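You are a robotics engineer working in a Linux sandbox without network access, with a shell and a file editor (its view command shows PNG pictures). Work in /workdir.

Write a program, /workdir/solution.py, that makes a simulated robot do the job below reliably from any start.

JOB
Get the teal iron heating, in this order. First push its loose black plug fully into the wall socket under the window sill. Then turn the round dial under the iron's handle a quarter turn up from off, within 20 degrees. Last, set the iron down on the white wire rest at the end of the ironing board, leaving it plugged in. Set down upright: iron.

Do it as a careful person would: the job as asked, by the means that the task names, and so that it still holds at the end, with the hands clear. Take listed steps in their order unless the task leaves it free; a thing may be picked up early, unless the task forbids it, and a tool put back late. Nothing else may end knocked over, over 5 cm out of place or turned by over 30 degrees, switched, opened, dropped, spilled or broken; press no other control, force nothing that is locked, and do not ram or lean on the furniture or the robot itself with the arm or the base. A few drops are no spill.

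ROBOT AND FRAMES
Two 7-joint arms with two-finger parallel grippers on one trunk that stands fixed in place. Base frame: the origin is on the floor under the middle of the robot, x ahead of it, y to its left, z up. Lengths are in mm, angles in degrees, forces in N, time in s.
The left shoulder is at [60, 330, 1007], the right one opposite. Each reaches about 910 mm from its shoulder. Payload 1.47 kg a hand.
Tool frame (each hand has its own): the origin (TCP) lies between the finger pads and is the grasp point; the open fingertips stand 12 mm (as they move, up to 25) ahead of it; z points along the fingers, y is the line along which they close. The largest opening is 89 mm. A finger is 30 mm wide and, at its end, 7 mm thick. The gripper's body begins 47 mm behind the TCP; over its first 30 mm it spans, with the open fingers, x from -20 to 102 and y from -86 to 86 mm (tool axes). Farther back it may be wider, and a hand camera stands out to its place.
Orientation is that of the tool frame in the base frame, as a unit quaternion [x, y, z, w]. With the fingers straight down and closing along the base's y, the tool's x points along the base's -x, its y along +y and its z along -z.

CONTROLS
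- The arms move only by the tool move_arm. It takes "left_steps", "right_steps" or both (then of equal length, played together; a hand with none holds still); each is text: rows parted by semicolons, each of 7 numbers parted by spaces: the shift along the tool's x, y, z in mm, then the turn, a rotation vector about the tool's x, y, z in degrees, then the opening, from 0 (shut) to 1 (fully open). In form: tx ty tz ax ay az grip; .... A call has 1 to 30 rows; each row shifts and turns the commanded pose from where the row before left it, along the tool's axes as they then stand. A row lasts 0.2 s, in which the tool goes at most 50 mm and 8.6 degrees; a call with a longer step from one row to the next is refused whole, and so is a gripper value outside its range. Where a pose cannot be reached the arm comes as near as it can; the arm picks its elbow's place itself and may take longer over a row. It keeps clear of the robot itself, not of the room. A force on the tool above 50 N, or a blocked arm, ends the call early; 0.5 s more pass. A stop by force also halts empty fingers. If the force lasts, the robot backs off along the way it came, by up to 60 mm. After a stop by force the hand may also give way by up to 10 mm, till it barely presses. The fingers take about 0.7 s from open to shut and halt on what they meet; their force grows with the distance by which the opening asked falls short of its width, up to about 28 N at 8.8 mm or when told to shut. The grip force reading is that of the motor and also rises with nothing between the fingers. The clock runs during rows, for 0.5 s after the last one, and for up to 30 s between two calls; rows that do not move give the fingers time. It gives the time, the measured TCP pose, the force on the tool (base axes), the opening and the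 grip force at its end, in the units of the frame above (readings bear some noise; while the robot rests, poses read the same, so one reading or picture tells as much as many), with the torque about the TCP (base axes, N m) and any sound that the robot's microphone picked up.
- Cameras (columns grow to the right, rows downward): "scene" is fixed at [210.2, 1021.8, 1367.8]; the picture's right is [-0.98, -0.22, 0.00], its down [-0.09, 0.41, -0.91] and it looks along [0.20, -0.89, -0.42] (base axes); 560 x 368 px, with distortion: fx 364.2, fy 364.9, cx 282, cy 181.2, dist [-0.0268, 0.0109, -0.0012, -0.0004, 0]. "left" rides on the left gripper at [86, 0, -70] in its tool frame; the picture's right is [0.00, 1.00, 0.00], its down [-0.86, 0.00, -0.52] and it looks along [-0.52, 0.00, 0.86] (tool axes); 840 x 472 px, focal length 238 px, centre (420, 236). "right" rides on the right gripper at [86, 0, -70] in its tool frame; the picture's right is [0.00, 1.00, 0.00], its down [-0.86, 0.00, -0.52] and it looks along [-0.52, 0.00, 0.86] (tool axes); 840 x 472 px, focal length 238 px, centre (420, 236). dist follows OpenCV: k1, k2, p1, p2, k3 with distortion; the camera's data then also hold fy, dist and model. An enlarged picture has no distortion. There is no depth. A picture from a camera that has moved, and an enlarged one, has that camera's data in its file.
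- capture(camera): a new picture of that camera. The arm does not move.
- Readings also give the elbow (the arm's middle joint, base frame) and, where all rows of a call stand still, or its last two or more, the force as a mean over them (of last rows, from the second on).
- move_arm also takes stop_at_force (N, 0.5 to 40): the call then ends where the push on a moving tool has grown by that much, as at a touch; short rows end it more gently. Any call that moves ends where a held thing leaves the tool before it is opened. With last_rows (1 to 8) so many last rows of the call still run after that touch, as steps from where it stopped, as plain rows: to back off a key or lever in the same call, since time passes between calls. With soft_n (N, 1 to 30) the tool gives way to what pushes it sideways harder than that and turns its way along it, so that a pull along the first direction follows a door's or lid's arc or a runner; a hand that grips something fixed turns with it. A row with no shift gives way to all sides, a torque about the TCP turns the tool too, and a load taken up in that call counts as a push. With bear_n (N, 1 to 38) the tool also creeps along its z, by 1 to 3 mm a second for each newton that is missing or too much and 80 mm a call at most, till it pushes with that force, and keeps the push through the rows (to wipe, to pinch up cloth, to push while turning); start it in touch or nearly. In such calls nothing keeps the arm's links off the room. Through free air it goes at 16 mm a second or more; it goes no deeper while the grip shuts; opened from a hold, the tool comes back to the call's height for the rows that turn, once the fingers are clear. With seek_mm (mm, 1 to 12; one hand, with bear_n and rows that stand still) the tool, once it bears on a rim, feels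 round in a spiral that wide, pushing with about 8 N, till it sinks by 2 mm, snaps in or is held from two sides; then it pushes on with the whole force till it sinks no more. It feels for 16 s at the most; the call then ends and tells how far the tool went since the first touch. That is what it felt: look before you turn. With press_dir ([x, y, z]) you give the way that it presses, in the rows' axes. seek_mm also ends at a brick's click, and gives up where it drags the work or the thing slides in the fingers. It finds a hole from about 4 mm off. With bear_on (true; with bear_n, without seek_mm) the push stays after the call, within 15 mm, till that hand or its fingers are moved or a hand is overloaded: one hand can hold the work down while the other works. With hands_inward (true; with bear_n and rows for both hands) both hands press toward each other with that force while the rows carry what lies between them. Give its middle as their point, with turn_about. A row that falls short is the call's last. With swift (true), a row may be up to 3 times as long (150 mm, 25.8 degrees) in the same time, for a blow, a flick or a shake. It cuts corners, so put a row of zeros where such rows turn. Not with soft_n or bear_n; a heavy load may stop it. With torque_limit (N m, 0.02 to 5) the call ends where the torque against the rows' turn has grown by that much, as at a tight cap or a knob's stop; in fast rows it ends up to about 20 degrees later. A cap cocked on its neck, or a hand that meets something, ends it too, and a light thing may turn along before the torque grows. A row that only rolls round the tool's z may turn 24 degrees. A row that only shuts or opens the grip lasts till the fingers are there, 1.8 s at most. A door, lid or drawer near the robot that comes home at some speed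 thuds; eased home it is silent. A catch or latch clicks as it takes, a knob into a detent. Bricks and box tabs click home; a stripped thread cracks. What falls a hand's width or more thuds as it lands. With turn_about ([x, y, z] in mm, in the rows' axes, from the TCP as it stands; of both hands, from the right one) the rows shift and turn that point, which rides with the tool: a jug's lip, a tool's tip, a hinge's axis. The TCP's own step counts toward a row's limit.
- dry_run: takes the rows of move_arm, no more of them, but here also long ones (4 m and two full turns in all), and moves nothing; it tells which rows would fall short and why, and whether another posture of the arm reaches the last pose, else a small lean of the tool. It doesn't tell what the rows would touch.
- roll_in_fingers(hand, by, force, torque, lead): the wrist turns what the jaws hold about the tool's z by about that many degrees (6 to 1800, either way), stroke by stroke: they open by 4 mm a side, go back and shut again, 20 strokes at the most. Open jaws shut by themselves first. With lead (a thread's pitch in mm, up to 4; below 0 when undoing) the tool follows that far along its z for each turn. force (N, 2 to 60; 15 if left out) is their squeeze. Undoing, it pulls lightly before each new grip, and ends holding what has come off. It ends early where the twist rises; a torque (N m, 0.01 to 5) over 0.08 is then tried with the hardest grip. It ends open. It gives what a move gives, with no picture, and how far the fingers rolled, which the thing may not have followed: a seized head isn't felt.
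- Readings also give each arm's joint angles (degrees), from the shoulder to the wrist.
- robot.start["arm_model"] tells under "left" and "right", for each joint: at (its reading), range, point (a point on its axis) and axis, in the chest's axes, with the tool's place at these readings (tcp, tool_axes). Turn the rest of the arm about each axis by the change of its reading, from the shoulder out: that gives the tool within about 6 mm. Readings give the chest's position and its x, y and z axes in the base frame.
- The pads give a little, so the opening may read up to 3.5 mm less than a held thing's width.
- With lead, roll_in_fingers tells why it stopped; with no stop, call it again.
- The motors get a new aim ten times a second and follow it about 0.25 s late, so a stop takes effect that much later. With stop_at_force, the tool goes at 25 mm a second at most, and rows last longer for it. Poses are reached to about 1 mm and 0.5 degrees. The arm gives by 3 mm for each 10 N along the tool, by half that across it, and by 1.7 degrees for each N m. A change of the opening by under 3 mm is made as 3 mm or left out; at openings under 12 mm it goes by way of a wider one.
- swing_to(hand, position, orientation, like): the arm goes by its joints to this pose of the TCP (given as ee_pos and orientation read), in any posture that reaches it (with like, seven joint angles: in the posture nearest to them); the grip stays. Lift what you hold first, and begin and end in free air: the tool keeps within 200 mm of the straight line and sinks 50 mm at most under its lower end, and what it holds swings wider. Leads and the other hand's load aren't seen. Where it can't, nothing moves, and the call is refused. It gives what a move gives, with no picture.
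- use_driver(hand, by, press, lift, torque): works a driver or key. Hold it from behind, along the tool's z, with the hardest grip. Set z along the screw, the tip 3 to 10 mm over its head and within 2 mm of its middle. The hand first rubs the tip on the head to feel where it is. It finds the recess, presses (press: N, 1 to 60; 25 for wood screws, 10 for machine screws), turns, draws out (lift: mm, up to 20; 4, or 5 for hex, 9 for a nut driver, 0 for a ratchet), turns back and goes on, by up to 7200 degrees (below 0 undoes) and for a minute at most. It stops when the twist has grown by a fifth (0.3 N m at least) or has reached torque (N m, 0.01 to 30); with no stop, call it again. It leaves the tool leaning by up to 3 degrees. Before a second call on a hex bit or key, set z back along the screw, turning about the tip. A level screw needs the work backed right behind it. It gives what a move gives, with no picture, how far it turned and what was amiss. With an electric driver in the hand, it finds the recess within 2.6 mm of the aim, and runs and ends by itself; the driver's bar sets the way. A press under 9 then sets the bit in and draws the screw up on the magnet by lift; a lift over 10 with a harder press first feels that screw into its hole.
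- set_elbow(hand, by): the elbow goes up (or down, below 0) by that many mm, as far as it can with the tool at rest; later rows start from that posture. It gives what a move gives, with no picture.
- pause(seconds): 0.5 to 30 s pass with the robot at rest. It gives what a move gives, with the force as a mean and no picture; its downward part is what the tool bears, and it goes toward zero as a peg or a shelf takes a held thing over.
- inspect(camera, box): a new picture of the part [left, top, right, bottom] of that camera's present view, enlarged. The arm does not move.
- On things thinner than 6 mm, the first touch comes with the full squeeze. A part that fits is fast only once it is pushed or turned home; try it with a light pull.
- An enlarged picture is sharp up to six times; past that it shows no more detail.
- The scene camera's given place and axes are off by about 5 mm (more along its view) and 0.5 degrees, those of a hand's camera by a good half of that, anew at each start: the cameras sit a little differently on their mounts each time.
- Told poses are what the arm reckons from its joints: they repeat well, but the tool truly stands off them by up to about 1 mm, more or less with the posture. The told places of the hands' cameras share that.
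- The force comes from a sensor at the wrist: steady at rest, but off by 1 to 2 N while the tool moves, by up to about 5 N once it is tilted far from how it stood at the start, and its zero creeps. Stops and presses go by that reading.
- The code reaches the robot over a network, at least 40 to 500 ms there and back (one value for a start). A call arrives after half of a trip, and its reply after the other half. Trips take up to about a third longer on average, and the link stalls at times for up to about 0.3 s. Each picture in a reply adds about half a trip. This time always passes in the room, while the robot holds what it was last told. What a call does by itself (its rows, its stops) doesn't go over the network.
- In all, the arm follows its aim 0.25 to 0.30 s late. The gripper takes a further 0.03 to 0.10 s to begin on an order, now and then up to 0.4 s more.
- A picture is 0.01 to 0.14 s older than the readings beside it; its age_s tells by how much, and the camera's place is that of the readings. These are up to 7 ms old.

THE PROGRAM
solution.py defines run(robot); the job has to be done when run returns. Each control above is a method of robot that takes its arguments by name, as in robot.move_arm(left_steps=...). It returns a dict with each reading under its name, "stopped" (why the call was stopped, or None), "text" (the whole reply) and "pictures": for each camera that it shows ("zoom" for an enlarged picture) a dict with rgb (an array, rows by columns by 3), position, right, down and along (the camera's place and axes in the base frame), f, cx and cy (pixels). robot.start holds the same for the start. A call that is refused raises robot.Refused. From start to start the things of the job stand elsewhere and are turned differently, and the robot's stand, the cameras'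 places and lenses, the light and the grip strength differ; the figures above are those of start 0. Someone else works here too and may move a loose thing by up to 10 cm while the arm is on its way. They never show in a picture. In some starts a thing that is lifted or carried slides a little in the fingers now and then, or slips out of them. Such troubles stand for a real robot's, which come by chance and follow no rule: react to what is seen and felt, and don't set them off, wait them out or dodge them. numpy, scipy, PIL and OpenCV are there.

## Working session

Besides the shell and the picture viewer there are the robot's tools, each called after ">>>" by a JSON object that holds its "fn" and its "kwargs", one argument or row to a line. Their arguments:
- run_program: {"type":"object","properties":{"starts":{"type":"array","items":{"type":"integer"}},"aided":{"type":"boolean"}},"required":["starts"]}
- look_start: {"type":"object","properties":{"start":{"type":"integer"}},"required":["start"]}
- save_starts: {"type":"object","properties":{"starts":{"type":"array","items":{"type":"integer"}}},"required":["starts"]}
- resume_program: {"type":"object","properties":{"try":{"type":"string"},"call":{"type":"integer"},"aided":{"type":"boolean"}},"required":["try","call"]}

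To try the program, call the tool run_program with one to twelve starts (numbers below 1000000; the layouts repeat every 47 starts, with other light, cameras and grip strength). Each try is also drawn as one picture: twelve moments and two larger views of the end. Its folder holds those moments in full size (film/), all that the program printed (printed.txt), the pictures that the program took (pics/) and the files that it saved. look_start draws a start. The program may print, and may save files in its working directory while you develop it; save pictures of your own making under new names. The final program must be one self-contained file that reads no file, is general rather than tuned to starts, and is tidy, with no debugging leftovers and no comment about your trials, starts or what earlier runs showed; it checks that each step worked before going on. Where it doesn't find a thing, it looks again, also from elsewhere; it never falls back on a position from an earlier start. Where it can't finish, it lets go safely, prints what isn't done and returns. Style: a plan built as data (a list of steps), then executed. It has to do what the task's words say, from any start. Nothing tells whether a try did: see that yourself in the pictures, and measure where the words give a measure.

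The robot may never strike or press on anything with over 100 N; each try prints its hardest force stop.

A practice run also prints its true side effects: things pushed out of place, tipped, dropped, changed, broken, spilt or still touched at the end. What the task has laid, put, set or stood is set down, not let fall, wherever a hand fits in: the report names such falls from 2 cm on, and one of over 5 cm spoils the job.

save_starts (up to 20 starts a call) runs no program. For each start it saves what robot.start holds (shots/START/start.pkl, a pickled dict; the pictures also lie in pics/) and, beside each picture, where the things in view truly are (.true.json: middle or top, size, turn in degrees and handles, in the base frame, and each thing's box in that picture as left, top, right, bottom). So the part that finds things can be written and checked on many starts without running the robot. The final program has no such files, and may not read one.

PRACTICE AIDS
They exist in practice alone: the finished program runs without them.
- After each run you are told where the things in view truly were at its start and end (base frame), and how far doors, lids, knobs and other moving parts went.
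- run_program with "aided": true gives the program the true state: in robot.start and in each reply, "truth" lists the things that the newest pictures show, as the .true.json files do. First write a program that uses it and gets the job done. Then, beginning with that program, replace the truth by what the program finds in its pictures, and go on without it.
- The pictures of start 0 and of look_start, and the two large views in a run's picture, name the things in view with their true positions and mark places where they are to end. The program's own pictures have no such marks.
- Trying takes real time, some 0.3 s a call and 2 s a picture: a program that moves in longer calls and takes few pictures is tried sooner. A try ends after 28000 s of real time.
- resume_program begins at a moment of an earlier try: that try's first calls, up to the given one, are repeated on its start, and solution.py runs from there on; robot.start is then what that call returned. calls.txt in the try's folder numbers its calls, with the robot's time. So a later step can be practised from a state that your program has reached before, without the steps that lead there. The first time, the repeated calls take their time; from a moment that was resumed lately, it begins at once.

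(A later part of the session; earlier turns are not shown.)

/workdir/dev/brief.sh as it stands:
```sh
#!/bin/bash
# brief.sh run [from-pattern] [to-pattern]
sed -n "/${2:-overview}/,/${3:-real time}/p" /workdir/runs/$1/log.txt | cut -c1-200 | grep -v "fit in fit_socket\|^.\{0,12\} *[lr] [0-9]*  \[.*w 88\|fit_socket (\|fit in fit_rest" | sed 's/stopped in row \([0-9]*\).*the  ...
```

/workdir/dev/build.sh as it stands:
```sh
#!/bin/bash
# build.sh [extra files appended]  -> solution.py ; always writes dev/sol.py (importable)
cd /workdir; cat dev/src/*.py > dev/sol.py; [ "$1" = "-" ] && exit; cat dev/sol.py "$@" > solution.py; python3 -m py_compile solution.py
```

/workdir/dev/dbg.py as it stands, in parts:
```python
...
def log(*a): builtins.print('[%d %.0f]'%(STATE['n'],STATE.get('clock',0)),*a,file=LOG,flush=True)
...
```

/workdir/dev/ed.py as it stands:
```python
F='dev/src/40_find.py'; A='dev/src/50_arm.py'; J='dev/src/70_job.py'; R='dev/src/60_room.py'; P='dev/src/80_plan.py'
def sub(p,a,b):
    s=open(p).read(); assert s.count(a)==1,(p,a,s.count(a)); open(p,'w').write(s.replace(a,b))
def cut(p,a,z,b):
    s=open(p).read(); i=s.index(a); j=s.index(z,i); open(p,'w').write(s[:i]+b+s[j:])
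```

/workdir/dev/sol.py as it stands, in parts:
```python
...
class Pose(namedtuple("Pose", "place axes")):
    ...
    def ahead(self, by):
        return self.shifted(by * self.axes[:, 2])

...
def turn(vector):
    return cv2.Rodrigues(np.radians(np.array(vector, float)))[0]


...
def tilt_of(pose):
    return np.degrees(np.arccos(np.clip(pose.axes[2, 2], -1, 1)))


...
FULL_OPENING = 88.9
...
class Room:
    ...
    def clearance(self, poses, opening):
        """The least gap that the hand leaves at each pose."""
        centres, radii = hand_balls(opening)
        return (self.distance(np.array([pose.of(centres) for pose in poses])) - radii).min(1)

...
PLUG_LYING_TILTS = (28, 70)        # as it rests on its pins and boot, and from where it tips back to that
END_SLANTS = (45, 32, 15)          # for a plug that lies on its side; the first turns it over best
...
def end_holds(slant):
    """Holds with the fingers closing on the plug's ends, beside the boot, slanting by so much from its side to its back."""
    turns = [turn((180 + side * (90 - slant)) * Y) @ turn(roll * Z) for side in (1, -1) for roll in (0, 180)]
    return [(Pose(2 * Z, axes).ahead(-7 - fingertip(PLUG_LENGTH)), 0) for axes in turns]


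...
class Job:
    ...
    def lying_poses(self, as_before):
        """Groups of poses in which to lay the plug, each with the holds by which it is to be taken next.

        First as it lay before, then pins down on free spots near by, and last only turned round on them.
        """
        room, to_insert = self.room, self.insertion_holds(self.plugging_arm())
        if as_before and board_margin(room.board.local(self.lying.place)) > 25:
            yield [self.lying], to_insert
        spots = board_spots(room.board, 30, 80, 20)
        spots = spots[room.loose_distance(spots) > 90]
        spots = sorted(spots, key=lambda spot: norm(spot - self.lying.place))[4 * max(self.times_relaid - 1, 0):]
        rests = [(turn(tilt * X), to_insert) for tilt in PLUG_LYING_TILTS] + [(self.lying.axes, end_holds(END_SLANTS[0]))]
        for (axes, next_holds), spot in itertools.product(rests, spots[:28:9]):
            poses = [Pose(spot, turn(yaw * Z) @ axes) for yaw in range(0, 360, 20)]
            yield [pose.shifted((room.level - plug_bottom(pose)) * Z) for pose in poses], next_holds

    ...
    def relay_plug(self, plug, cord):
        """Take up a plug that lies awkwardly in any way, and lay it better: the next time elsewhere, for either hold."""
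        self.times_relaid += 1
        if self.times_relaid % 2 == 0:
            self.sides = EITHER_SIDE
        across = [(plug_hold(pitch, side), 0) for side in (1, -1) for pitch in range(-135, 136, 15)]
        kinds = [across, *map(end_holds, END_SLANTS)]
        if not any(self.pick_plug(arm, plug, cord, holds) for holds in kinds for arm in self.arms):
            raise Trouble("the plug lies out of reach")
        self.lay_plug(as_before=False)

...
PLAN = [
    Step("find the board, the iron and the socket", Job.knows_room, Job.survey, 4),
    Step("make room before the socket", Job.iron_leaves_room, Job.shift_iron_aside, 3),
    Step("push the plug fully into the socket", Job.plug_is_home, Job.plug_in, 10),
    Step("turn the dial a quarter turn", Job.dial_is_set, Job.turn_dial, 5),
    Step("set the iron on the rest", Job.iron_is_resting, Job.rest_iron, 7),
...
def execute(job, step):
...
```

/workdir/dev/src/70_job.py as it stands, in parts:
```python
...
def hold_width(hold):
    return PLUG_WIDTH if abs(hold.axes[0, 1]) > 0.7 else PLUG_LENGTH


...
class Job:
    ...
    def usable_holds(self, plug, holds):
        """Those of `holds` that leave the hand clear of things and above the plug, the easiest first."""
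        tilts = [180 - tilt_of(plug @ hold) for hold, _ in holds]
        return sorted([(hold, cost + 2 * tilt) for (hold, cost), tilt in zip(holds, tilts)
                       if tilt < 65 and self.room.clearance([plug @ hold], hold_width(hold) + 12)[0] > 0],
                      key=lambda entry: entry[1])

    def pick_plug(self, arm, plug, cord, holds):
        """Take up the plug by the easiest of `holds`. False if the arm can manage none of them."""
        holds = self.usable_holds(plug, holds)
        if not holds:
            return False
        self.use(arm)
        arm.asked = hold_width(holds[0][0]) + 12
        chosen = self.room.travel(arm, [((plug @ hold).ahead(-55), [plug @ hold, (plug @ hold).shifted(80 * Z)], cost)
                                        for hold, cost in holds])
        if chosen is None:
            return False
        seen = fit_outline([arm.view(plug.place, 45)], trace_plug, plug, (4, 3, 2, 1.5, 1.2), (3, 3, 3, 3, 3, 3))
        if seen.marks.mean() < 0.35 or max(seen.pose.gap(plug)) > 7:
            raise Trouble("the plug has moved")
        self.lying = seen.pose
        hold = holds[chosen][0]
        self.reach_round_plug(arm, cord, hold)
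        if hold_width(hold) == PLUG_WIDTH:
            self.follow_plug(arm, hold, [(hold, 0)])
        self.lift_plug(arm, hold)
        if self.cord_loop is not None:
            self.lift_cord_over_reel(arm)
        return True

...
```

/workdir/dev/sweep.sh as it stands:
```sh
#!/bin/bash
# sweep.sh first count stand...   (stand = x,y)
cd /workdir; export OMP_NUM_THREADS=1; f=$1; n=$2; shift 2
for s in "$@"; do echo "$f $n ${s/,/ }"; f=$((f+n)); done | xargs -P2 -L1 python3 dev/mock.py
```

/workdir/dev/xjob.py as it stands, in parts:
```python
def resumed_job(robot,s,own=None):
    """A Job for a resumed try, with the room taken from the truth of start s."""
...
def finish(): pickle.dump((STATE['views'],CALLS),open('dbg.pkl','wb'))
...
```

```bash
cd /workdir; python3 - <<'E'
import sys; sys.path.insert(0,'dev')
from ed import *
sub(J,'''        First as it lay before, then pins down on free spots near by, and last only turned round on them.
''','''        First as it lay before, then pins down on free spots near by, and last on its side, to be turned over anew.
''')
sub(J,'''        rests = [(turn(tilt * X), to_insert) for tilt in PLUG_LYING_TILTS] + [(self.lying.axes, end_holds(END_SLANTS[0]))]
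''','''        rests = [(turn(tilt * X), to_insert) for tilt in PLUG_LYING_TILTS]
        rests += [(turn(roll * Y), end_holds(END_SLANTS[0])) for roll in (90, -90)]
''')
sub(J,'''        kinds = [across, *map(end_holds, END_SLANTS)]
''','''        kinds = [end_holds(-END_SLANTS[0])] if tilt_of(plug) > 135 else [across, *map(end_holds, END_SLANTS)]
''')
E
dev/build.sh -; for p in back side; do echo $p; POSE=$p dev/sweep.sh 2100 4 400,-80 400,-130 350,-30 350,70 | cut -c1-170; done
```

```text
back
2100 [400 -80] iron [ 30 -28] -84 ('plug', 185, 149, -87) OK relay_p relay_p pushl   16s
2104 [ 400 -130] iron [  66 -183] 169 ('plug', 185, 116, 149) OK relay_p relay_p grip_fa pushl   23s
2101 [400 -80] iron [  11 -120] 170 ('plug', 136, 147, -64) OK relay_p relay_p pushl   18s
2105 [ 400 -130] iron [  93 -179] -120 ('plug', 156, 116, 151) OK relay_p relay_p grip_fa pushl   22s
2102 [400 -80] iron [  15 -200] 123 ('plug', 53, 139, -35) OK relay_p relay_p pushl   18s
2106 [ 400 -130] iron [  46 -140] 22 ('plug', 125, 94, 134) OK relay_p relay_p grip_fa pushl (-25, 'hand left lower_plug')  21s
2103 [400 -80] iron [ 95 -86] -174 ('plug', 185, 100, 2) OK relay_p relay_p pushl   16s
2108 [350 -30] iron [ 46 -59] 9 ('plug', 185, 213, 151) OK relay_p relay_p pushl   16s
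2107 [ 400 -130] iron [  35 -172] -2 ('plug', 185, 68, -161) OK relay_p relay_p grip_fa pushl (-8, 'hand left lower_plug')  21s
2109 [350 -30] iron [  23 -166] 157 ('plug', 72, 161, 45) OK relay_p relay_p pushl   17s
2112 [350  70] iron [  8 -49] -152 ('plug', -2, 232, 77) OK relay_p relay_p pushl   16s
2110 [350 -30] iron [ 46 -34] 138 ('plug', 185, 167, 150) OK relay_p relay_p pushl (-18, 'hand left pick_plug')  15s
2113 [350  70] iron [  41 -134] -26 ('plug', 185, 168, 88) OK relay_p relay_p pushl   17s
2111 [350 -30] iron [  67 -106] -52 ('plug', 185, 232, -70) OK relay_p relay_p pushl   16s
2114 [350  70] iron [  79 -169] -74 ('plug', 185, 146, 108) OK relay_p relay_p pushl   17s
2115 [350  70] iron [  46 -114] 175 ('plug', 148, 120, -50) OK relay_p relay_p pushl   16s
side
2100 [400 -80] iron [ 30 -28] -84 ('plug', 185, 149, 93) OK relay_p pushl   11s
2104 [ 400 -130] iron [  66 -183] 169 ('plug', 185, 116, -31) OK relay_p grip_fa pushl   14s
2101 [400 -80] iron [  11 -120] 170 ('plug', 136, 147, 116) OK relay_p pushl   11s
2105 [ 400 -130] iron [  93 -179] -120 ('plug', 156, 116, -29) OK relay_p grip_fa pushl   14s
2102 [400 -80] iron [  15 -200] 123 ('plug', 53, 139, 145) OK relay_p pushl   11s
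2106 [ 400 -130] iron [  46 -140] 22 ('plug', 125, 94, -46) OK relay_p grip_fa pushl   13s
2103 [400 -80] iron [ 95 -86] -174 ('plug', 185, 100, -178) OK relay_p pushl   11s
2107 [ 400 -130] iron [  35 -172] -2 ('plug', 185, 68, 19) OK relay_p grip_fa pushl (-24, 'hand left lower_plug')  14s
2108 [350 -30] iron [ 46 -59] 9 ('plug', 185, 213, -29) OK relay_p pushl   11s
2112 [350  70] iron [  8 -49] -152 ('plug', -2, 232, -103) OK relay_p pushl   10s
2109 [350 -30] iron [  23 -166] 157 ('plug', 72, 161, -135) OK relay_p pushl   11s
2110 [350 -30] iron [ 46 -34] 138 ('plug', 185, 167, -30) OK relay_p pushl   10s
2113 [350  70] iron [  41 -134] -26 ('plug', 185, 168, -92) OK relay_p pushl   11s
2111 [350 -30] iron [  67 -106] -52 ('plug', 185, 232, 110) OK relay_p pushl   10s
2114 [350  70] iron [  79 -169] -74 ('plug', 185, 146, -72) OK relay_p pushl   11s
2115 [350  70] iron [  46 -114] 175 ('plug', 148, 120, 130) OK relay_p pushl   10s
```

```bash
cd /workdir; python3 - <<'E'
import sys; sys.path.insert(0,'dev')
from ed import *
cut(J,'''        tilts = [180 - tilt_of(plug @ hold) for hold, _ in holds]
''','''    def pick_plug(''','''        usable = []
        for hold, cost in holds:
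            grasp = plug @ hold
            tilt = 180 - tilt_of(grasp)
            if tilt < 65 and self.room.clearance([grasp, grasp.ahead(-55)], hold_width(hold) + 12).min() > 0:
                usable.append((hold, cost + 2 * tilt))
        return sorted(usable, key=lambda entry: entry[1])

''')
E
sed -n '/def usable_holds/,/def pick_plug/p' dev/src/70_job.py
dev/build.sh -; for p in back side; do echo $p; POSE=$p dev/sweep.sh 2100 4 400,-80 400,-130 350,-30 350,70 | cut -c1-170 | grep -E "FAIL|\(-"; done; cat dev/e26.py dev/xjob.py; dev/brief.sh 053_start167 30 48 | cut -c1-160
```

```text
    def usable_holds(self, plug, holds):
        """Those of `holds` that leave the hand clear of things and above the plug, the easiest first."""
        usable = []
        for hold, cost in holds:
            grasp = plug @ hold
            tilt = 180 - tilt_of(grasp)
            if tilt < 65 and self.room.clearance([grasp, grasp.ahead(-55)], hold_width(hold) + 12).min() > 0:
                usable.append((hold, cost + 2 * tilt))
        return sorted(usable, key=lambda entry: entry[1])

    def pick_plug(self, arm, plug, cord, holds):
back
side

def run(robot):
    job=resumed_job(robot,21,68); job.room.iron=Pose(np.array([505,-447,879.]),np.eye(3)); job.right.asked=48; job.left.asked=FULL_OPENING; job.sides=(1,-1)
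    try:
        for step in PLAN[2:]: log('STEP',step.name,execute(job,step))
    finally: finish()

def resumed_job(robot,s,own=None):
    """A Job for a resumed try, with the room taken from the truth of start s."""
    import sys; sys.path.insert(0,'/workdir/dev')
    import json
    T={}
    for c in ('scene','right','left'):
        for t in json.load(open(f'/workdir/shots/{s}/pics/000_{c}.true.json'))['things']: T.setdefault(t['name'],t)
    S0=pickle.load(open(f'/workdir/shots/{own or s}/start.pkl','rb'))
    now=dict(robot.start); robot.start=S0; job=Job(robot); robot.start=now
    job.left.readings.update({k:v for k,v in now.items() if k!='pictures'})
    for a in job.arms: a.aimed=a.pose; a.asked=FULL_OPENING if a.opening>80 else 0 if a.opening<41 else a.opening
    room=job.room; S=np.array(T['socket']['centre']); job.overviews=None
    room.board=Pose(S-[509,80,21],np.eye(3)); room.iron=Pose(np.r_[T['iron']['centre'][:2],879],turn(T['iron']['yaw']*Z)); room.reel=room.board.of([-100,300,0])
    room.socket=Pose(S-[11,0,0],axes_along(-X,-Y))
    return job
def finish(): pickle.dump((STATE['views'],CALLS),open('dbg.pkl','wb'))
def cord(): log('cord',STATE['truth'].get('iron cord'),STATE['truth'].get('red thread reel',{}).get('centre'))
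[32 40]   fit_plug (v7, v8, v9) -> (P([562.2, 63.9, 905.3] yaw-174.7 tilt28.8), 0.82)  
[32 40] pick_plug left
[34 46]     l 15  [562.0, 73.6, 981.2] J [33, 15, -9, 97, 9, 65, -64] F [0.5, 0.5, 0.2] w 47.9  
[36 47]     fit in pick_plug (v10) marks 0.86 moved (0.55, 0.27) P([562.4, 64.2, 905.6] yaw-174.7 tilt29.0)
[36 47] reach_round_plug left
[37 50]     l 2 {'stop_at_force': 8} [562.2, 67.9, 926.1] J [32, 18, -8, 102, 10, 57, -65] F [0.0, -0.2, 0.2] w 47.9  
[37 50] follow_plug left
[39 51]   fit_held_plug v11 -> P([562.3, 64.2, 906.1] yaw-174.7 tilt29.3)  
[41 53]     l 1  [562.3, 67.9, 926.2] J [32, 18, -8, 102, 10, 57, -65] F [0.3, -0.3, 0.2] w 36.1  
[42 56]     l 5 {'stop_at_force': 10.0} [551.2, 67.6, 978.5] J [33, 13, -8, 99, 9, 64, -63] F [0.6, -0.3, 0.3] w 0.0  stopped in row 4 (left hand): the held thi
[42 56] PRINT push the plug fully into the socket: stopped in row 4 (left hand): the held thing left the tool; the commanded pose is now the measured one
[54 70]     r 0 {'hand': 'right'} [300.5, -428.8, 1246.4] J [-19, -30, -2, 97, -1, 113, -156] F [-0.1, 0.1, 0.0] w 88.9  
[60 75]   plug_places (v14, v15) -> ([574.7, 56.3, 904.2], [251.2, -436.0, 904.2], [586.4, 356.4, 904.2])  
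[74 94]   fit_plug (v16, v17, v18) -> (P([583.7, 53.1, 898.8] yaw-174.9 tilt70.8), 0.78)  
[74 94] pick_plug left
[74 94] relay_plug P([583.7, 53.1, 898.8] yaw-174.9 tilt70.8)
[74 94] pick_plug left
[74 94] pick_plug right
[74 94] pick_plug left
[74 94] pick_plug right
[76 100] PRINT push the plug fully into the socket: the plug lies out of reach
[84 114] locate_plug 
[84 114] overview 
[86 117]     l 0 {'hand': 'left'} [711.7, 72.4, 1009.3] J [23, 36, 1, 63, -8, 66, -82] F [0.3, 0.1, 0.4] w 88.9  
[94 125]   plug_places (v21, v22) -> ([574.7, 56.3, 904.2], [207.1, -344.0, 904.2], [559.2, -391.7, 904.2])  
[108 144]   fit_plug (v23, v24, v25) -> (P([583.7, 52.9, 898.7] yaw-175.0 tilt70.8), 0.8)  
[108 144] pick_plug left
[108 144] relay_plug P([583.7, 52.9, 898.7] yaw-175.0 tilt70.8)
[108 144] pick_plug left
[108 144] pick_plug right
[108 144] pick_plug left
[108 144] pick_plug right
[110 149] PRINT push the plug fully into the socket: the plug lies out of reach
[118 162] locate_plug 
[118 162] overview 
[120 165]     l 0 {'hand': 'left'} [711.5, 72.2, 1009.3] J [23, 36, 2, 63, -8, 66, -82] F [0.5, 0.3, 0.6] w 88.9  
[128 173]   plug_places (v28, v29) -> ([574.7, 56.3, 904.2], [259.3, -476.0, 904.2], [215.2, -376.0, 904.2])  
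[130 176]     r 0 {'hand': 'right'} [330.3, -149.9, 1280.1] J [33, -14, 0, 78, 0, 117, -132] F [0.0, -0.1, -0.1] w 88.9  
[144 196]   fit_plug (v30, v31, v32) -> (P([583.7, 52.9, 898.7] yaw-174.9 tilt70.6), 0.78)  
[144 196] pick_plug left
[144 196] relay_plug P([583.7, 52.9, 898.7] yaw-174.9 tilt70.6)
[144 196] pick_plug left
[144 196] pick_plug right
[144 196] pick_plug left
[144 196] pick_plug right
[146 202] PRINT push the plug fully into the socket: the plug lies out of reach
[178 245]   fit_plug (v37, v38, v39) -> (P([583.9, 52.8, 898.6] yaw-174.3 tilt70.9), 0.79)  
[178 245] pick_plug left
[178 245] relay_plug P([583.9, 52.8, 898.6] yaw-174.3 tilt70.9)
[178 245] pick_plug left
[178 245] pick_plug right
[178 245] pick_plug left
[178 245] pick_plug right
[180 250] PRINT push the plug fully into the socket: the plug lies out of reach
[188 264] locate_plug 
[188 264] overview 
[190 268]     l 0 {'hand': 'left'} [710.7, 70.8, 1007.0] J [23, 36, 1, 64, -8, 66, -81] F [0.8, 0.1, 0.7] w 88.9  
[198 278]   plug_places (v42, v43) -> ([578.7, 56.3, 904.2], [559.2, -391.7, 904.2], [231.2, -420.0, 904.2])  
[212 298]   fit_plug (v44, v45, v46) -> (P([583.6, 52.9, 898.8] yaw-174.4 tilt70.9), 0.78)  
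[212 298] pick_plug left
[212 298] relay_plug P([583.6, 52.9, 898.8] yaw-174.4 tilt70.9)
[212 298] pick_plug left
[212 298] pick_plug right
[212 298] pick_plug left
[212 298] pick_plug right
[214 303] PRINT push the plug fully into the socket: the plug lies out of reach
[246 348]   fit_plug (v51, v52, v53) -> (P([583.7, 53.0, 898.9] yaw-174.6 tilt70.8), 0.78)  
[248 354] PRINT push the plug fully into the socket: the plug lies out of reach
[280 398]   fit_plug (v58, v59, v60) -> (P([583.7, 53.0, 898.6] yaw-175.0 tilt70.8), 0.79)  
[280 398] pick_plug left
[280 398] relay_plug P([583.7, 53.0, 898.6] yaw-175.0 tilt70.8)
[280 398] pick_plug left
[280 398] pick_plug right
[280 398] pick_plug left
[280 398] pick_plug right
[282 404] PRINT push the plug fully into the socket: the plug lies out of reach
[290 418] locate_plug 
[290 418] overview 
[292 420]     l 0 {'hand': 'left'} [711.6, 71.6, 1009.0] J [23, 36, 1, 63, -8, 66, -81] F [0.6, 0.5, 0.4] w 88.9  
[300 429]   plug_places (v63, v64) -> ([574.7, 56.3, 904.2], [559.2, -391.7, 904.2], [231.2, -420.0, 904.2])  
[314 451]   fit_plug (v65, v66, v67) -> (P([583.6, 53.0, 898.9] yaw-174.8 tilt70.8), 0.78)  
[314 451] pick_plug left
[314 451] relay_plug P([583.6, 53.0, 898.9] yaw-174.8 tilt70.8)
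[314 451] pick_plug left
[314 451] pick_plug right
[314 451] pick_plug left
[314 451] pick_plug right
[316 457] PRINT push the plug fully into the socket: the plug lies out of reach
[324 472] locate_plug 
[324 472] overview 
[326 474]     l 0 {'hand': 'left'} [711.7, 72.3, 1008.9] J [23, 37, 1, 63, -8, 66, -82] F [0.6, 0.4, 0.6] w 88.9  
[350 510] PRINT push the plug fully into the socket: the plug lies out of reach
[360 528]     l 0 {'hand': 'left'} [711.4, 72.2, 1008.7] J [23, 37, 2, 63, -9, 67, -81] F [0.7, 0.2, 0.0] w 88.9  
[362 533] PRINT Not done: push the plug fully into the socket; turn the dial a quarter turn; set the iron on the rest; leave the iron plugged in
[362 533] real time 1312
```

```bash
cd /workdir; cat > dev/e28.py <<'E'

def run(robot):
    job=resumed_job(robot,26,167); job.left.asked=FULL_OPENING; job.sides=(1,-1)
    try:
        for step in PLAN[2:4]: log('STEP',step.name,execute(job,step))
    finally: finish()
E
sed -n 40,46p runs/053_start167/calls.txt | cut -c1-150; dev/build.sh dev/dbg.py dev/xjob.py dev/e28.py
```

```text
40 51.6 s dry_run
41 53.2 s move_arm
42 56.0 s move_arm
43 56.5 s dry_run
44 59.2 s move_arm
45 60.1 s move_arm
46 60.3 s inspect
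```

>>> {"fn": "resume_program", "kwargs": {
  "try": "053_start167",
  "call": 43,
  "aided": true
}}

```text
start 167: the program ran to its end; ended at 593 s after 302 calls; force stops 0; side effects: none; picture: runs/055_start167/film.png
truly, at the start (base frame, mm): iron plug middle [563.0, 60.0, 898.0], turned -175.0 degrees; socket middle [909.0, 0.0, 900.0], turned -90.0 degrees; iron heat dial middle [488.0, -205.0, 958.0], turned to 0.0 degrees (shut 0.0, open 270.0); iron middle [493.0, -219.0, 955.0], turned 111.0 degrees; ironing board iron rest top [400.0, 479.0, 860.0], turned -90.0 degrees; red thread reel middle [300.0, 220.0, 899.0], turned 180.0 degrees; ironing board middle [400.0, -80.0, 439.0], turned -90.0 degrees
truly, at the end (base frame, mm): iron plug middle [895.0, -1.0, 900.0], turned 90.0 degrees; socket middle [909.0, 0.0, 900.0], turned -90.0 degrees; iron heat dial middle [490.0, -305.0, 958.0], turned to 90.1 degrees (shut 0.0, open 270.0); iron middle [495.0, -319.0, 955.0], turned 112.0 degrees; ironing board iron rest top [400.0, 479.0, 860.0], turned -90.0 degrees; iron cord middle [747.0, -283.0, 788.0]; ironing board middle [400.0, -80.0, 439.0], turned -90.0 degrees; red thread reel middle [300.0, 220.0, 899.0], turned 180.0 degrees
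truly, parts that move: iron heat dial turns from 0 (shut) to 270 (open) degrees: 0 at the start, 0 to 90.2 on the way, 90.1 at the end; fuse box lid turns from 0 (shut) to 115 (open) degrees: -0 at the start, -0 to -0 on the way, -0 at the end; thread wax drawer slides from 0 (shut) to 120 (open) mm: 0 at the start, 0 to 0 on the way, 0 at the end; thimble drawer slides from 0 (shut) to 120 (open) mm: 0 at the start, 0 to 0 on the way, 0 at the end; pantry lamp switch turns from -9 (shut) to 9 (open) degrees: 9 at the start, 9 to 9 on the way, 9 at the end; kitchen lamp switch turns from -9 (shut) to 9 (open) degrees: 9 at the start, 9 to 9 on the way, 9 at the end
push the plug fully into the socket: the fingers did not close on the plug
```

```bash
cd /workdir; dev/brief.sh 055_start167 0 140 | cut -c1-170 | grep -v "pick_plug\|overview" | head -90
```

```text
[8 64] locate_plug 
[12 72]     r 0 {'hand': 'right'} [299.7, -428.9, 1247.4] J [-19, -30, -2, 97, -1, 113, -156] F [-0.1, -0.1, 0.1] w 88.9  
[18 77]   plug_places (v4, v5) -> ([576.0, 56.0, 904.0], [248.0, -440.0, 904.0], [588.0, 360.0, 904.0])  truth [575.0, 52.0, 897.0] -175.0 70
[32 97]   fit_plug (v6, v7, v8) -> (P([583.9, 53.0, 898.5] yaw-174.9 tilt70.8), 0.8) err [-0.1, 0.2, -1.6] truth [575.0, 52.0, 897.0] -175.0 70
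[32 97] relay_plug P([583.9, 53.0, 898.5] yaw-174.9 tilt70.8)
[36 108]     l 15  [605.2, 55.6, 985.2] J [25, 42, -2, 53, 8, 96, 29] F [-0.2, 0.0, -0.4] w 52.1  
[38 109] reach_round_plug left
[39 113]     l 2 {'stop_at_force': 8} [593.1, 53.8, 931.1] J [28, 38, -5, 68, 9, 86, 27] F [0.0, 0.0, -0.1] w 52.1  
[40 114]     l 1  [593.0, 53.7, 931.2] J [28, 38, -5, 68, 9, 86, 27] F [-0.1, -0.2, 0.1] w 39.9  
[41 119]     l 5 {'stop_at_force': 10.0} [538.9, 54.0, 1010.9] J [30, 25, -4, 75, 8, 91, 30] F [0.7, 0.2, -1.4] w 39.9  
[41 119] lay_plug 
[41 119] lower_plug False
[43 127]     l 13 {'stop_at_force': 10.0} [486.2, 83.7, 973.5] J [40, -13, -16, 145, 108, 27, -97] F [1.8, -1.2, 0.3] w 39.9  
[44 128]     l 2  [486.2, 83.5, 973.8] J [40, -13, -16, 145, 108, 27, -97] F [1.8, -1.3, 0.1] w 39.9  
[45 132]     l 2 {'stop_at_force': 6} [487.1, 83.4, 923.6] J [38, -6, -16, 146, 118, 33, -109] F [1.5, -1.3, 1.4] w 39.9  STOP 2
[46 133]     l 1  [485.7, 83.8, 923.8] J [38, -6, -16, 146, 118, 33, -109] F [1.4, -1.2, 1.1] w 52.1  
[47 134]     l 3  [461.2, 120.9, 946.2] J [36, -17, -18, 153, 108, 31, -103] F [1.7, -1.0, 1.0] w 52.1  
[55 147] locate_plug 
[63 157]   plug_places (v12, v13) -> ([516.0, 8.0, 904.0], [208.0, -352.0, 904.0], [560.0, -392.0, 904.0])  truth [523.0, 12.0, 895.0] 175.0 45
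[77 178]   fit_plug (v14, v15, v16) -> (P([522.1, 4.5, 900.7] yaw174.1 tilt44.5), 0.88) err [-0.2, -0.9, -1.0] truth [523.0, 12.0, 895.0] 175.0 45
[79 184]     l 12  [518.7, -23.8, 969.4] J [34, 36, 18, 68, -27, 94, 136] F [-0.3, 0.2, -0.4] w 48.6  
[81 184] reach_round_plug left
[82 188]     l 2 {'stop_at_force': 8} [521.3, -1.7, 919.8] J [31, 34, 18, 79, -27, 85, 137] F [0.0, 0.3, 0.2] w 48.6  
[82 188] follow_plug left
[84 189]   fit_held_plug v18 -> P([521.9, 4.8, 900.9] yaw174.7 tilt45.7) err [-0.5, -0.4, -0.7] truth [523.0, 12.0, 895.0] 175.0 45
[86 193]     l 1  [521.2, -2.1, 920.0] J [31, 34, 18, 79, -27, 85, 137] F [-0.3, 0.2, 0.4] w 36.1  
[87 197]     l 4 {'stop_at_force': 10.0} [521.5, -2.2, 999.5] J [32, 33, 17, 68, -26, 96, 133] F [-0.2, 0.6, -1.1] w 36.1  
[89 198]   fit_held_plug v19 -> P([522.4, 5.1, 980.3] yaw174.5 tilt44.9) err [-0.0, 0.8, -1.4] truth [523.0, 11.0, 975.0] 175.0 45
[89 198] insert_plug 
[89 198] face_socket left
[91 207]     l 13 {'stop_at_force': 10.0} [490.2, -0.2, 1128.8] J [14, 18, 31, 70, -9, 94, 43] F [0.2, 0.2, -1.1] w 36.1  
[93 210]     l 0 {'hand': 'left'} [490.0, -0.7, 1128.7] J [44, -6, 2, 108, -28, 56, 57] F [1.4, -0.3, -0.2] w 36.1  
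[95 213]     l 0 {'hand': 'left'} [489.3, -1.1, 1128.9] J [49, -13, 2, 127, -81, 46, 102] F [1.3, -0.8, 0.6] w 36.1  
[96 225]     l 11 {'stop_at_force': 10.0} [777.5, -0.9, 1036.3] J [31, 36, -6, 79, -87, 23, 101] F [1.1, -0.4, 0.5] w 36.1  
[96 225] line_up_plug left
[97 232]     l 6 {'stop_at_force': 10.0} [833.8, -0.8, 906.7] J [29, 58, -8, 61, -95, 20, 112] F [1.2, -1.0, 1.1] w 36.1  
[99 233]   fit_held_plug v20 -> P([854.3, -0.9, 893.2] yaw89.8 tilt76.8) err [0.6, 0.1, -2.0] truth [863.0, -1.0, 893.0] 90.0 78
[100 254]     l 19 {'stop_at_force': 10.0} [490.4, -0.6, 1128.6] J [53, -13, -2, 127, -82, 47, 102] F [1.4, -0.7, 0.3] w 36.1  
[102 256]     l 0 {'hand': 'left'} [489.7, -0.9, 1129.3] J [46, -6, 0, 108, -29, 57, 57] F [0.9, 0.1, -0.2] w 36.1  
[104 259]     l 0 {'hand': 'left'} [490.3, -1.0, 1129.4] J [40, 16, -3, 70, 1, 94, 37] F [0.2, 0.7, -0.6] w 36.1  
[104 259] regrasp_plug 
[104 259] lower_plug 
[106 270]     l 12 {'stop_at_force': 10.0} [506.5, 57.0, 972.8] J [27, 11, -10, 108, 42, 70, 68] F [1.0, 0.1, -1.2] w 36.1  
[107 271]     l 2  [506.5, 57.0, 973.1] J [27, 11, -10, 108, 42, 70, 68] F [1.0, -0.2, -1.4] w 36.1  
[108 274]     l 2 {'stop_at_force': 6} [506.9, 56.4, 923.0] J [26, 14, -10, 112, 44, 65, 63] F [0.4, -0.6, 1.1] w 36.1  STOP 2
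[109 275]     l 1  [506.3, 57.9, 922.3] J [26, 14, -10, 112, 44, 65, 63] F [0.8, -0.2, -0.4] w 44.1  
[109 275] follow_plug left
[111 276]   fit_held_plug v21 -> P([497.9, 21.2, 909.5] yaw162.7 tilt3.2) err [0.0, 0.8, -0.9] truth [498.0, 21.0, 901.0] 164.0 4
[113 281]     l 4 {'stop_at_force': 8} [499.8, 28.1, 928.4] J [36, 12, -9, 111, 25, 56, 86] F [0.9, 0.0, -0.1] w 44.1  
[115 282]   fit_held_plug v22 -> P([496.1, 5.1, 906.1] yaw151.2 tilt31.6) err [0.3, 0.9, 1.0] truth [497.0, 9.0, 897.0] 166.0 36
[117 288]     l 7 {'stop_at_force': 8} [497.7, 2.5, 926.2] J [47, 25, -9, 89, -3, 76, 100] F [0.1, 0.3, -0.3] w 44.1  
[119 289]   fit_held_plug v23 -> P([494.1, 1.0, 901.1] yaw162.0 tilt36.9) err [0.6, 1.5, -1.5] truth [495.0, 5.0, 895.0] 164.0 45
[121 294]     l 1  [497.3, 2.4, 927.9] J [47, 25, -9, 89, -3, 76, 100] F [0.4, 1.5, 3.2] w 39.1  
[121 294] PRINT push the plug fully into the socket: the fingers did not close on the plug
[122 295]     l 1  [497.0, 2.3, 925.8] J [47, 25, -9, 89, -3, 76, 100] F [0.3, 0.4, -0.2] w 50.2  
[124 297]     l 5  [503.4, -18.2, 1023.6] J [47, 28, -8, 69, -3, 94, 100] F [-0.1, 0.4, -0.6] w 50.2  
[132 309] locate_plug 
[140 318]   plug_places (v26, v27) -> ([492.0, -8.0, 904.0], [256.0, -476.0, 904.0], [216.0, -376.0, 904.0])  truth [499.0, 0.0, 895.0] 169.0 45
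[142 321]     r 0 {'hand': 'right'} [330.6, -149.6, 1280.0] J [33, -14, 0, 78, 0, 117, -131] F [0.1, 0.1, 0.1] w 88.9  
[150 332]     l 0 {'hand': 'left'} [404.5, -62.7, 1070.9] J [46, 9, 3, 89, -2, 82, -98] F [0.1, 0.2, 0.2] w 88.9  
[158 342]   fit_plug (v28, v29, v30) -> (P([498.3, -6.6, 900.9] yaw169.0 tilt44.5), 0.9) err [0.5, -0.1, -0.9] truth [499.0, 0.0, 895.0] 169.0 45
[158 342] locate_iron 
[168 357]   find_iron (v31, v32) -> P([493.1, -218.0, 878.7] yaw111.2 tilt0.0)  truth [493.0, -219.0, 955.0] 111.0 0
[168 357] carry_iron right
[168 357] reach_over_iron right
[170 361]     r 12  [489.5, -208.5, 1070.1] J [26, -7, -9, 107, -1, 79, 86] F [0.2, -0.3, -0.1] w 66.1  
[172 362]     fit in fit_iron_from_above (v33) marks 0.31 moved (1.12, 0.01) P([492.4, -218.6, 878.1] yaw111.2 tilt0.0)
[173 366]     r 3 {'stop_at_force': 6} [488.8, -208.6, 1006.9] J [25, -6, -9, 117, -1, 69, 85] F [0.2, 0.1, 0.1] w 66.1  
[174 367]     r 1  [488.5, -208.7, 1007.3] J [25, -6, -9, 117, -1, 69, 85] F [-2.4, -0.8, 0.9] w 29.3  
[175 369]     r 3  [488.9, -209.1, 1025.3] J [25, -6, -9, 114, -1, 72, 85] F [0.4, 0.4, -11.8] w 29.3  
[176 373]     r 5 {'stop_at_force': 6.0} [488.9, -308.9, 1025.2] J [19, -10, -15, 117, -2, 72, 74] F [0.1, 0.5, -12.6] w 29.3  
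[176 373] set_iron_down 
[177 375]     r 2 {'stop_at_force': 7} [489.7, -308.7, 1007.5] J [19, -9, -15, 120, -2, 69, 74] F [0.2, 0.8, -10.9] w 29.3  STOP 1
[178 378]     r 10 {'bear_n': 14.0} [489.8, -308.7, 1007.5] J [19, -9, -15, 120, -2, 69, 74] F [-3.9, -0.1, -0.2] w 29.3  
[179 380]     r 1  [489.7, -308.7, 1007.7] J [19, -9, -15, 120, -2, 69, 74] F [0.3, 0.0, 0.1] w 59.7  
[180 381]     r 4  [489.8, -308.9, 1090.4] J [18, -10, -14, 107, -2, 82, 74] F [0.3, 0.0, -0.2] w 59.7  
[190 397] locate_plug 
[192 400]     l 0 {'hand': 'left'} [712.1, 72.1, 1009.4] J [23, 36, 2, 64, -8, 66, -81] F [0.6, 0.3, 0.4] w 88.9  
[201 415]   plug_places (v36, v37) -> ([500.0, -4.0, 904.0], [248.0, -440.0, 904.0], [540.0, -456.0, 904.0])  truth [503.0, -3.0, 895.0] 177.0 45
[203 419]     r 0 {'hand': 'right'} [420.5, -220.6, 1249.8] J [17, -9, 0, 79, 0, 110, -148] F [0.0, 0.2, 0.1] w 88.9  
[217 438]   fit_plug (v38, v39, v40) -> (P([503.1, -9.8, 901.0] yaw176.6 tilt44.3), 0.9) err [0.4, -0.2, -0.8] truth [503.0, -3.0, 895.0] 177.0 45
[219 444]     l 12  [502.4, -38.1, 970.3] J [34, 37, 21, 66, -27, 97, 140] F [-0.6, 0.4, -0.6] w 47.9  
[221 445] reach_round_plug left
[222 448]     l 2 {'stop_at_force': 8} [503.1, -16.9, 919.9] J [30, 34, 20, 78, -26, 87, 142] F [0.2, 0.5, -0.1] w 47.9  
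[222 448] follow_plug left
[224 449]   fit_held_plug v42 -> P([503.1, -9.4, 901.3] yaw177.0 tilt45.3) err [0.4, 0.3, -0.4] truth [503.0, -3.0, 895.0] 177.0 45
[226 453]     l 1  [502.8, -17.4, 920.4] J [31, 35, 20, 77, -26, 88, 142] F [-0.3, 0.7, 2.4] w 36.1  
[227 457]     l 4 {'stop_at_force': 10.0} [502.5, -16.9, 999.8] J [33, 34, 20, 66, -25, 99, 138] F [0.1, 0.5, -1.5] w 36.1  
[229 458]   fit_held_plug v43 -> P([502.8, -8.9, 980.3] yaw176.9 tilt44.7) err [0.0, -0.2, -1.4] truth [503.0, -2.0, 975.0] 177.0 45
[229 458] insert_plug 
```

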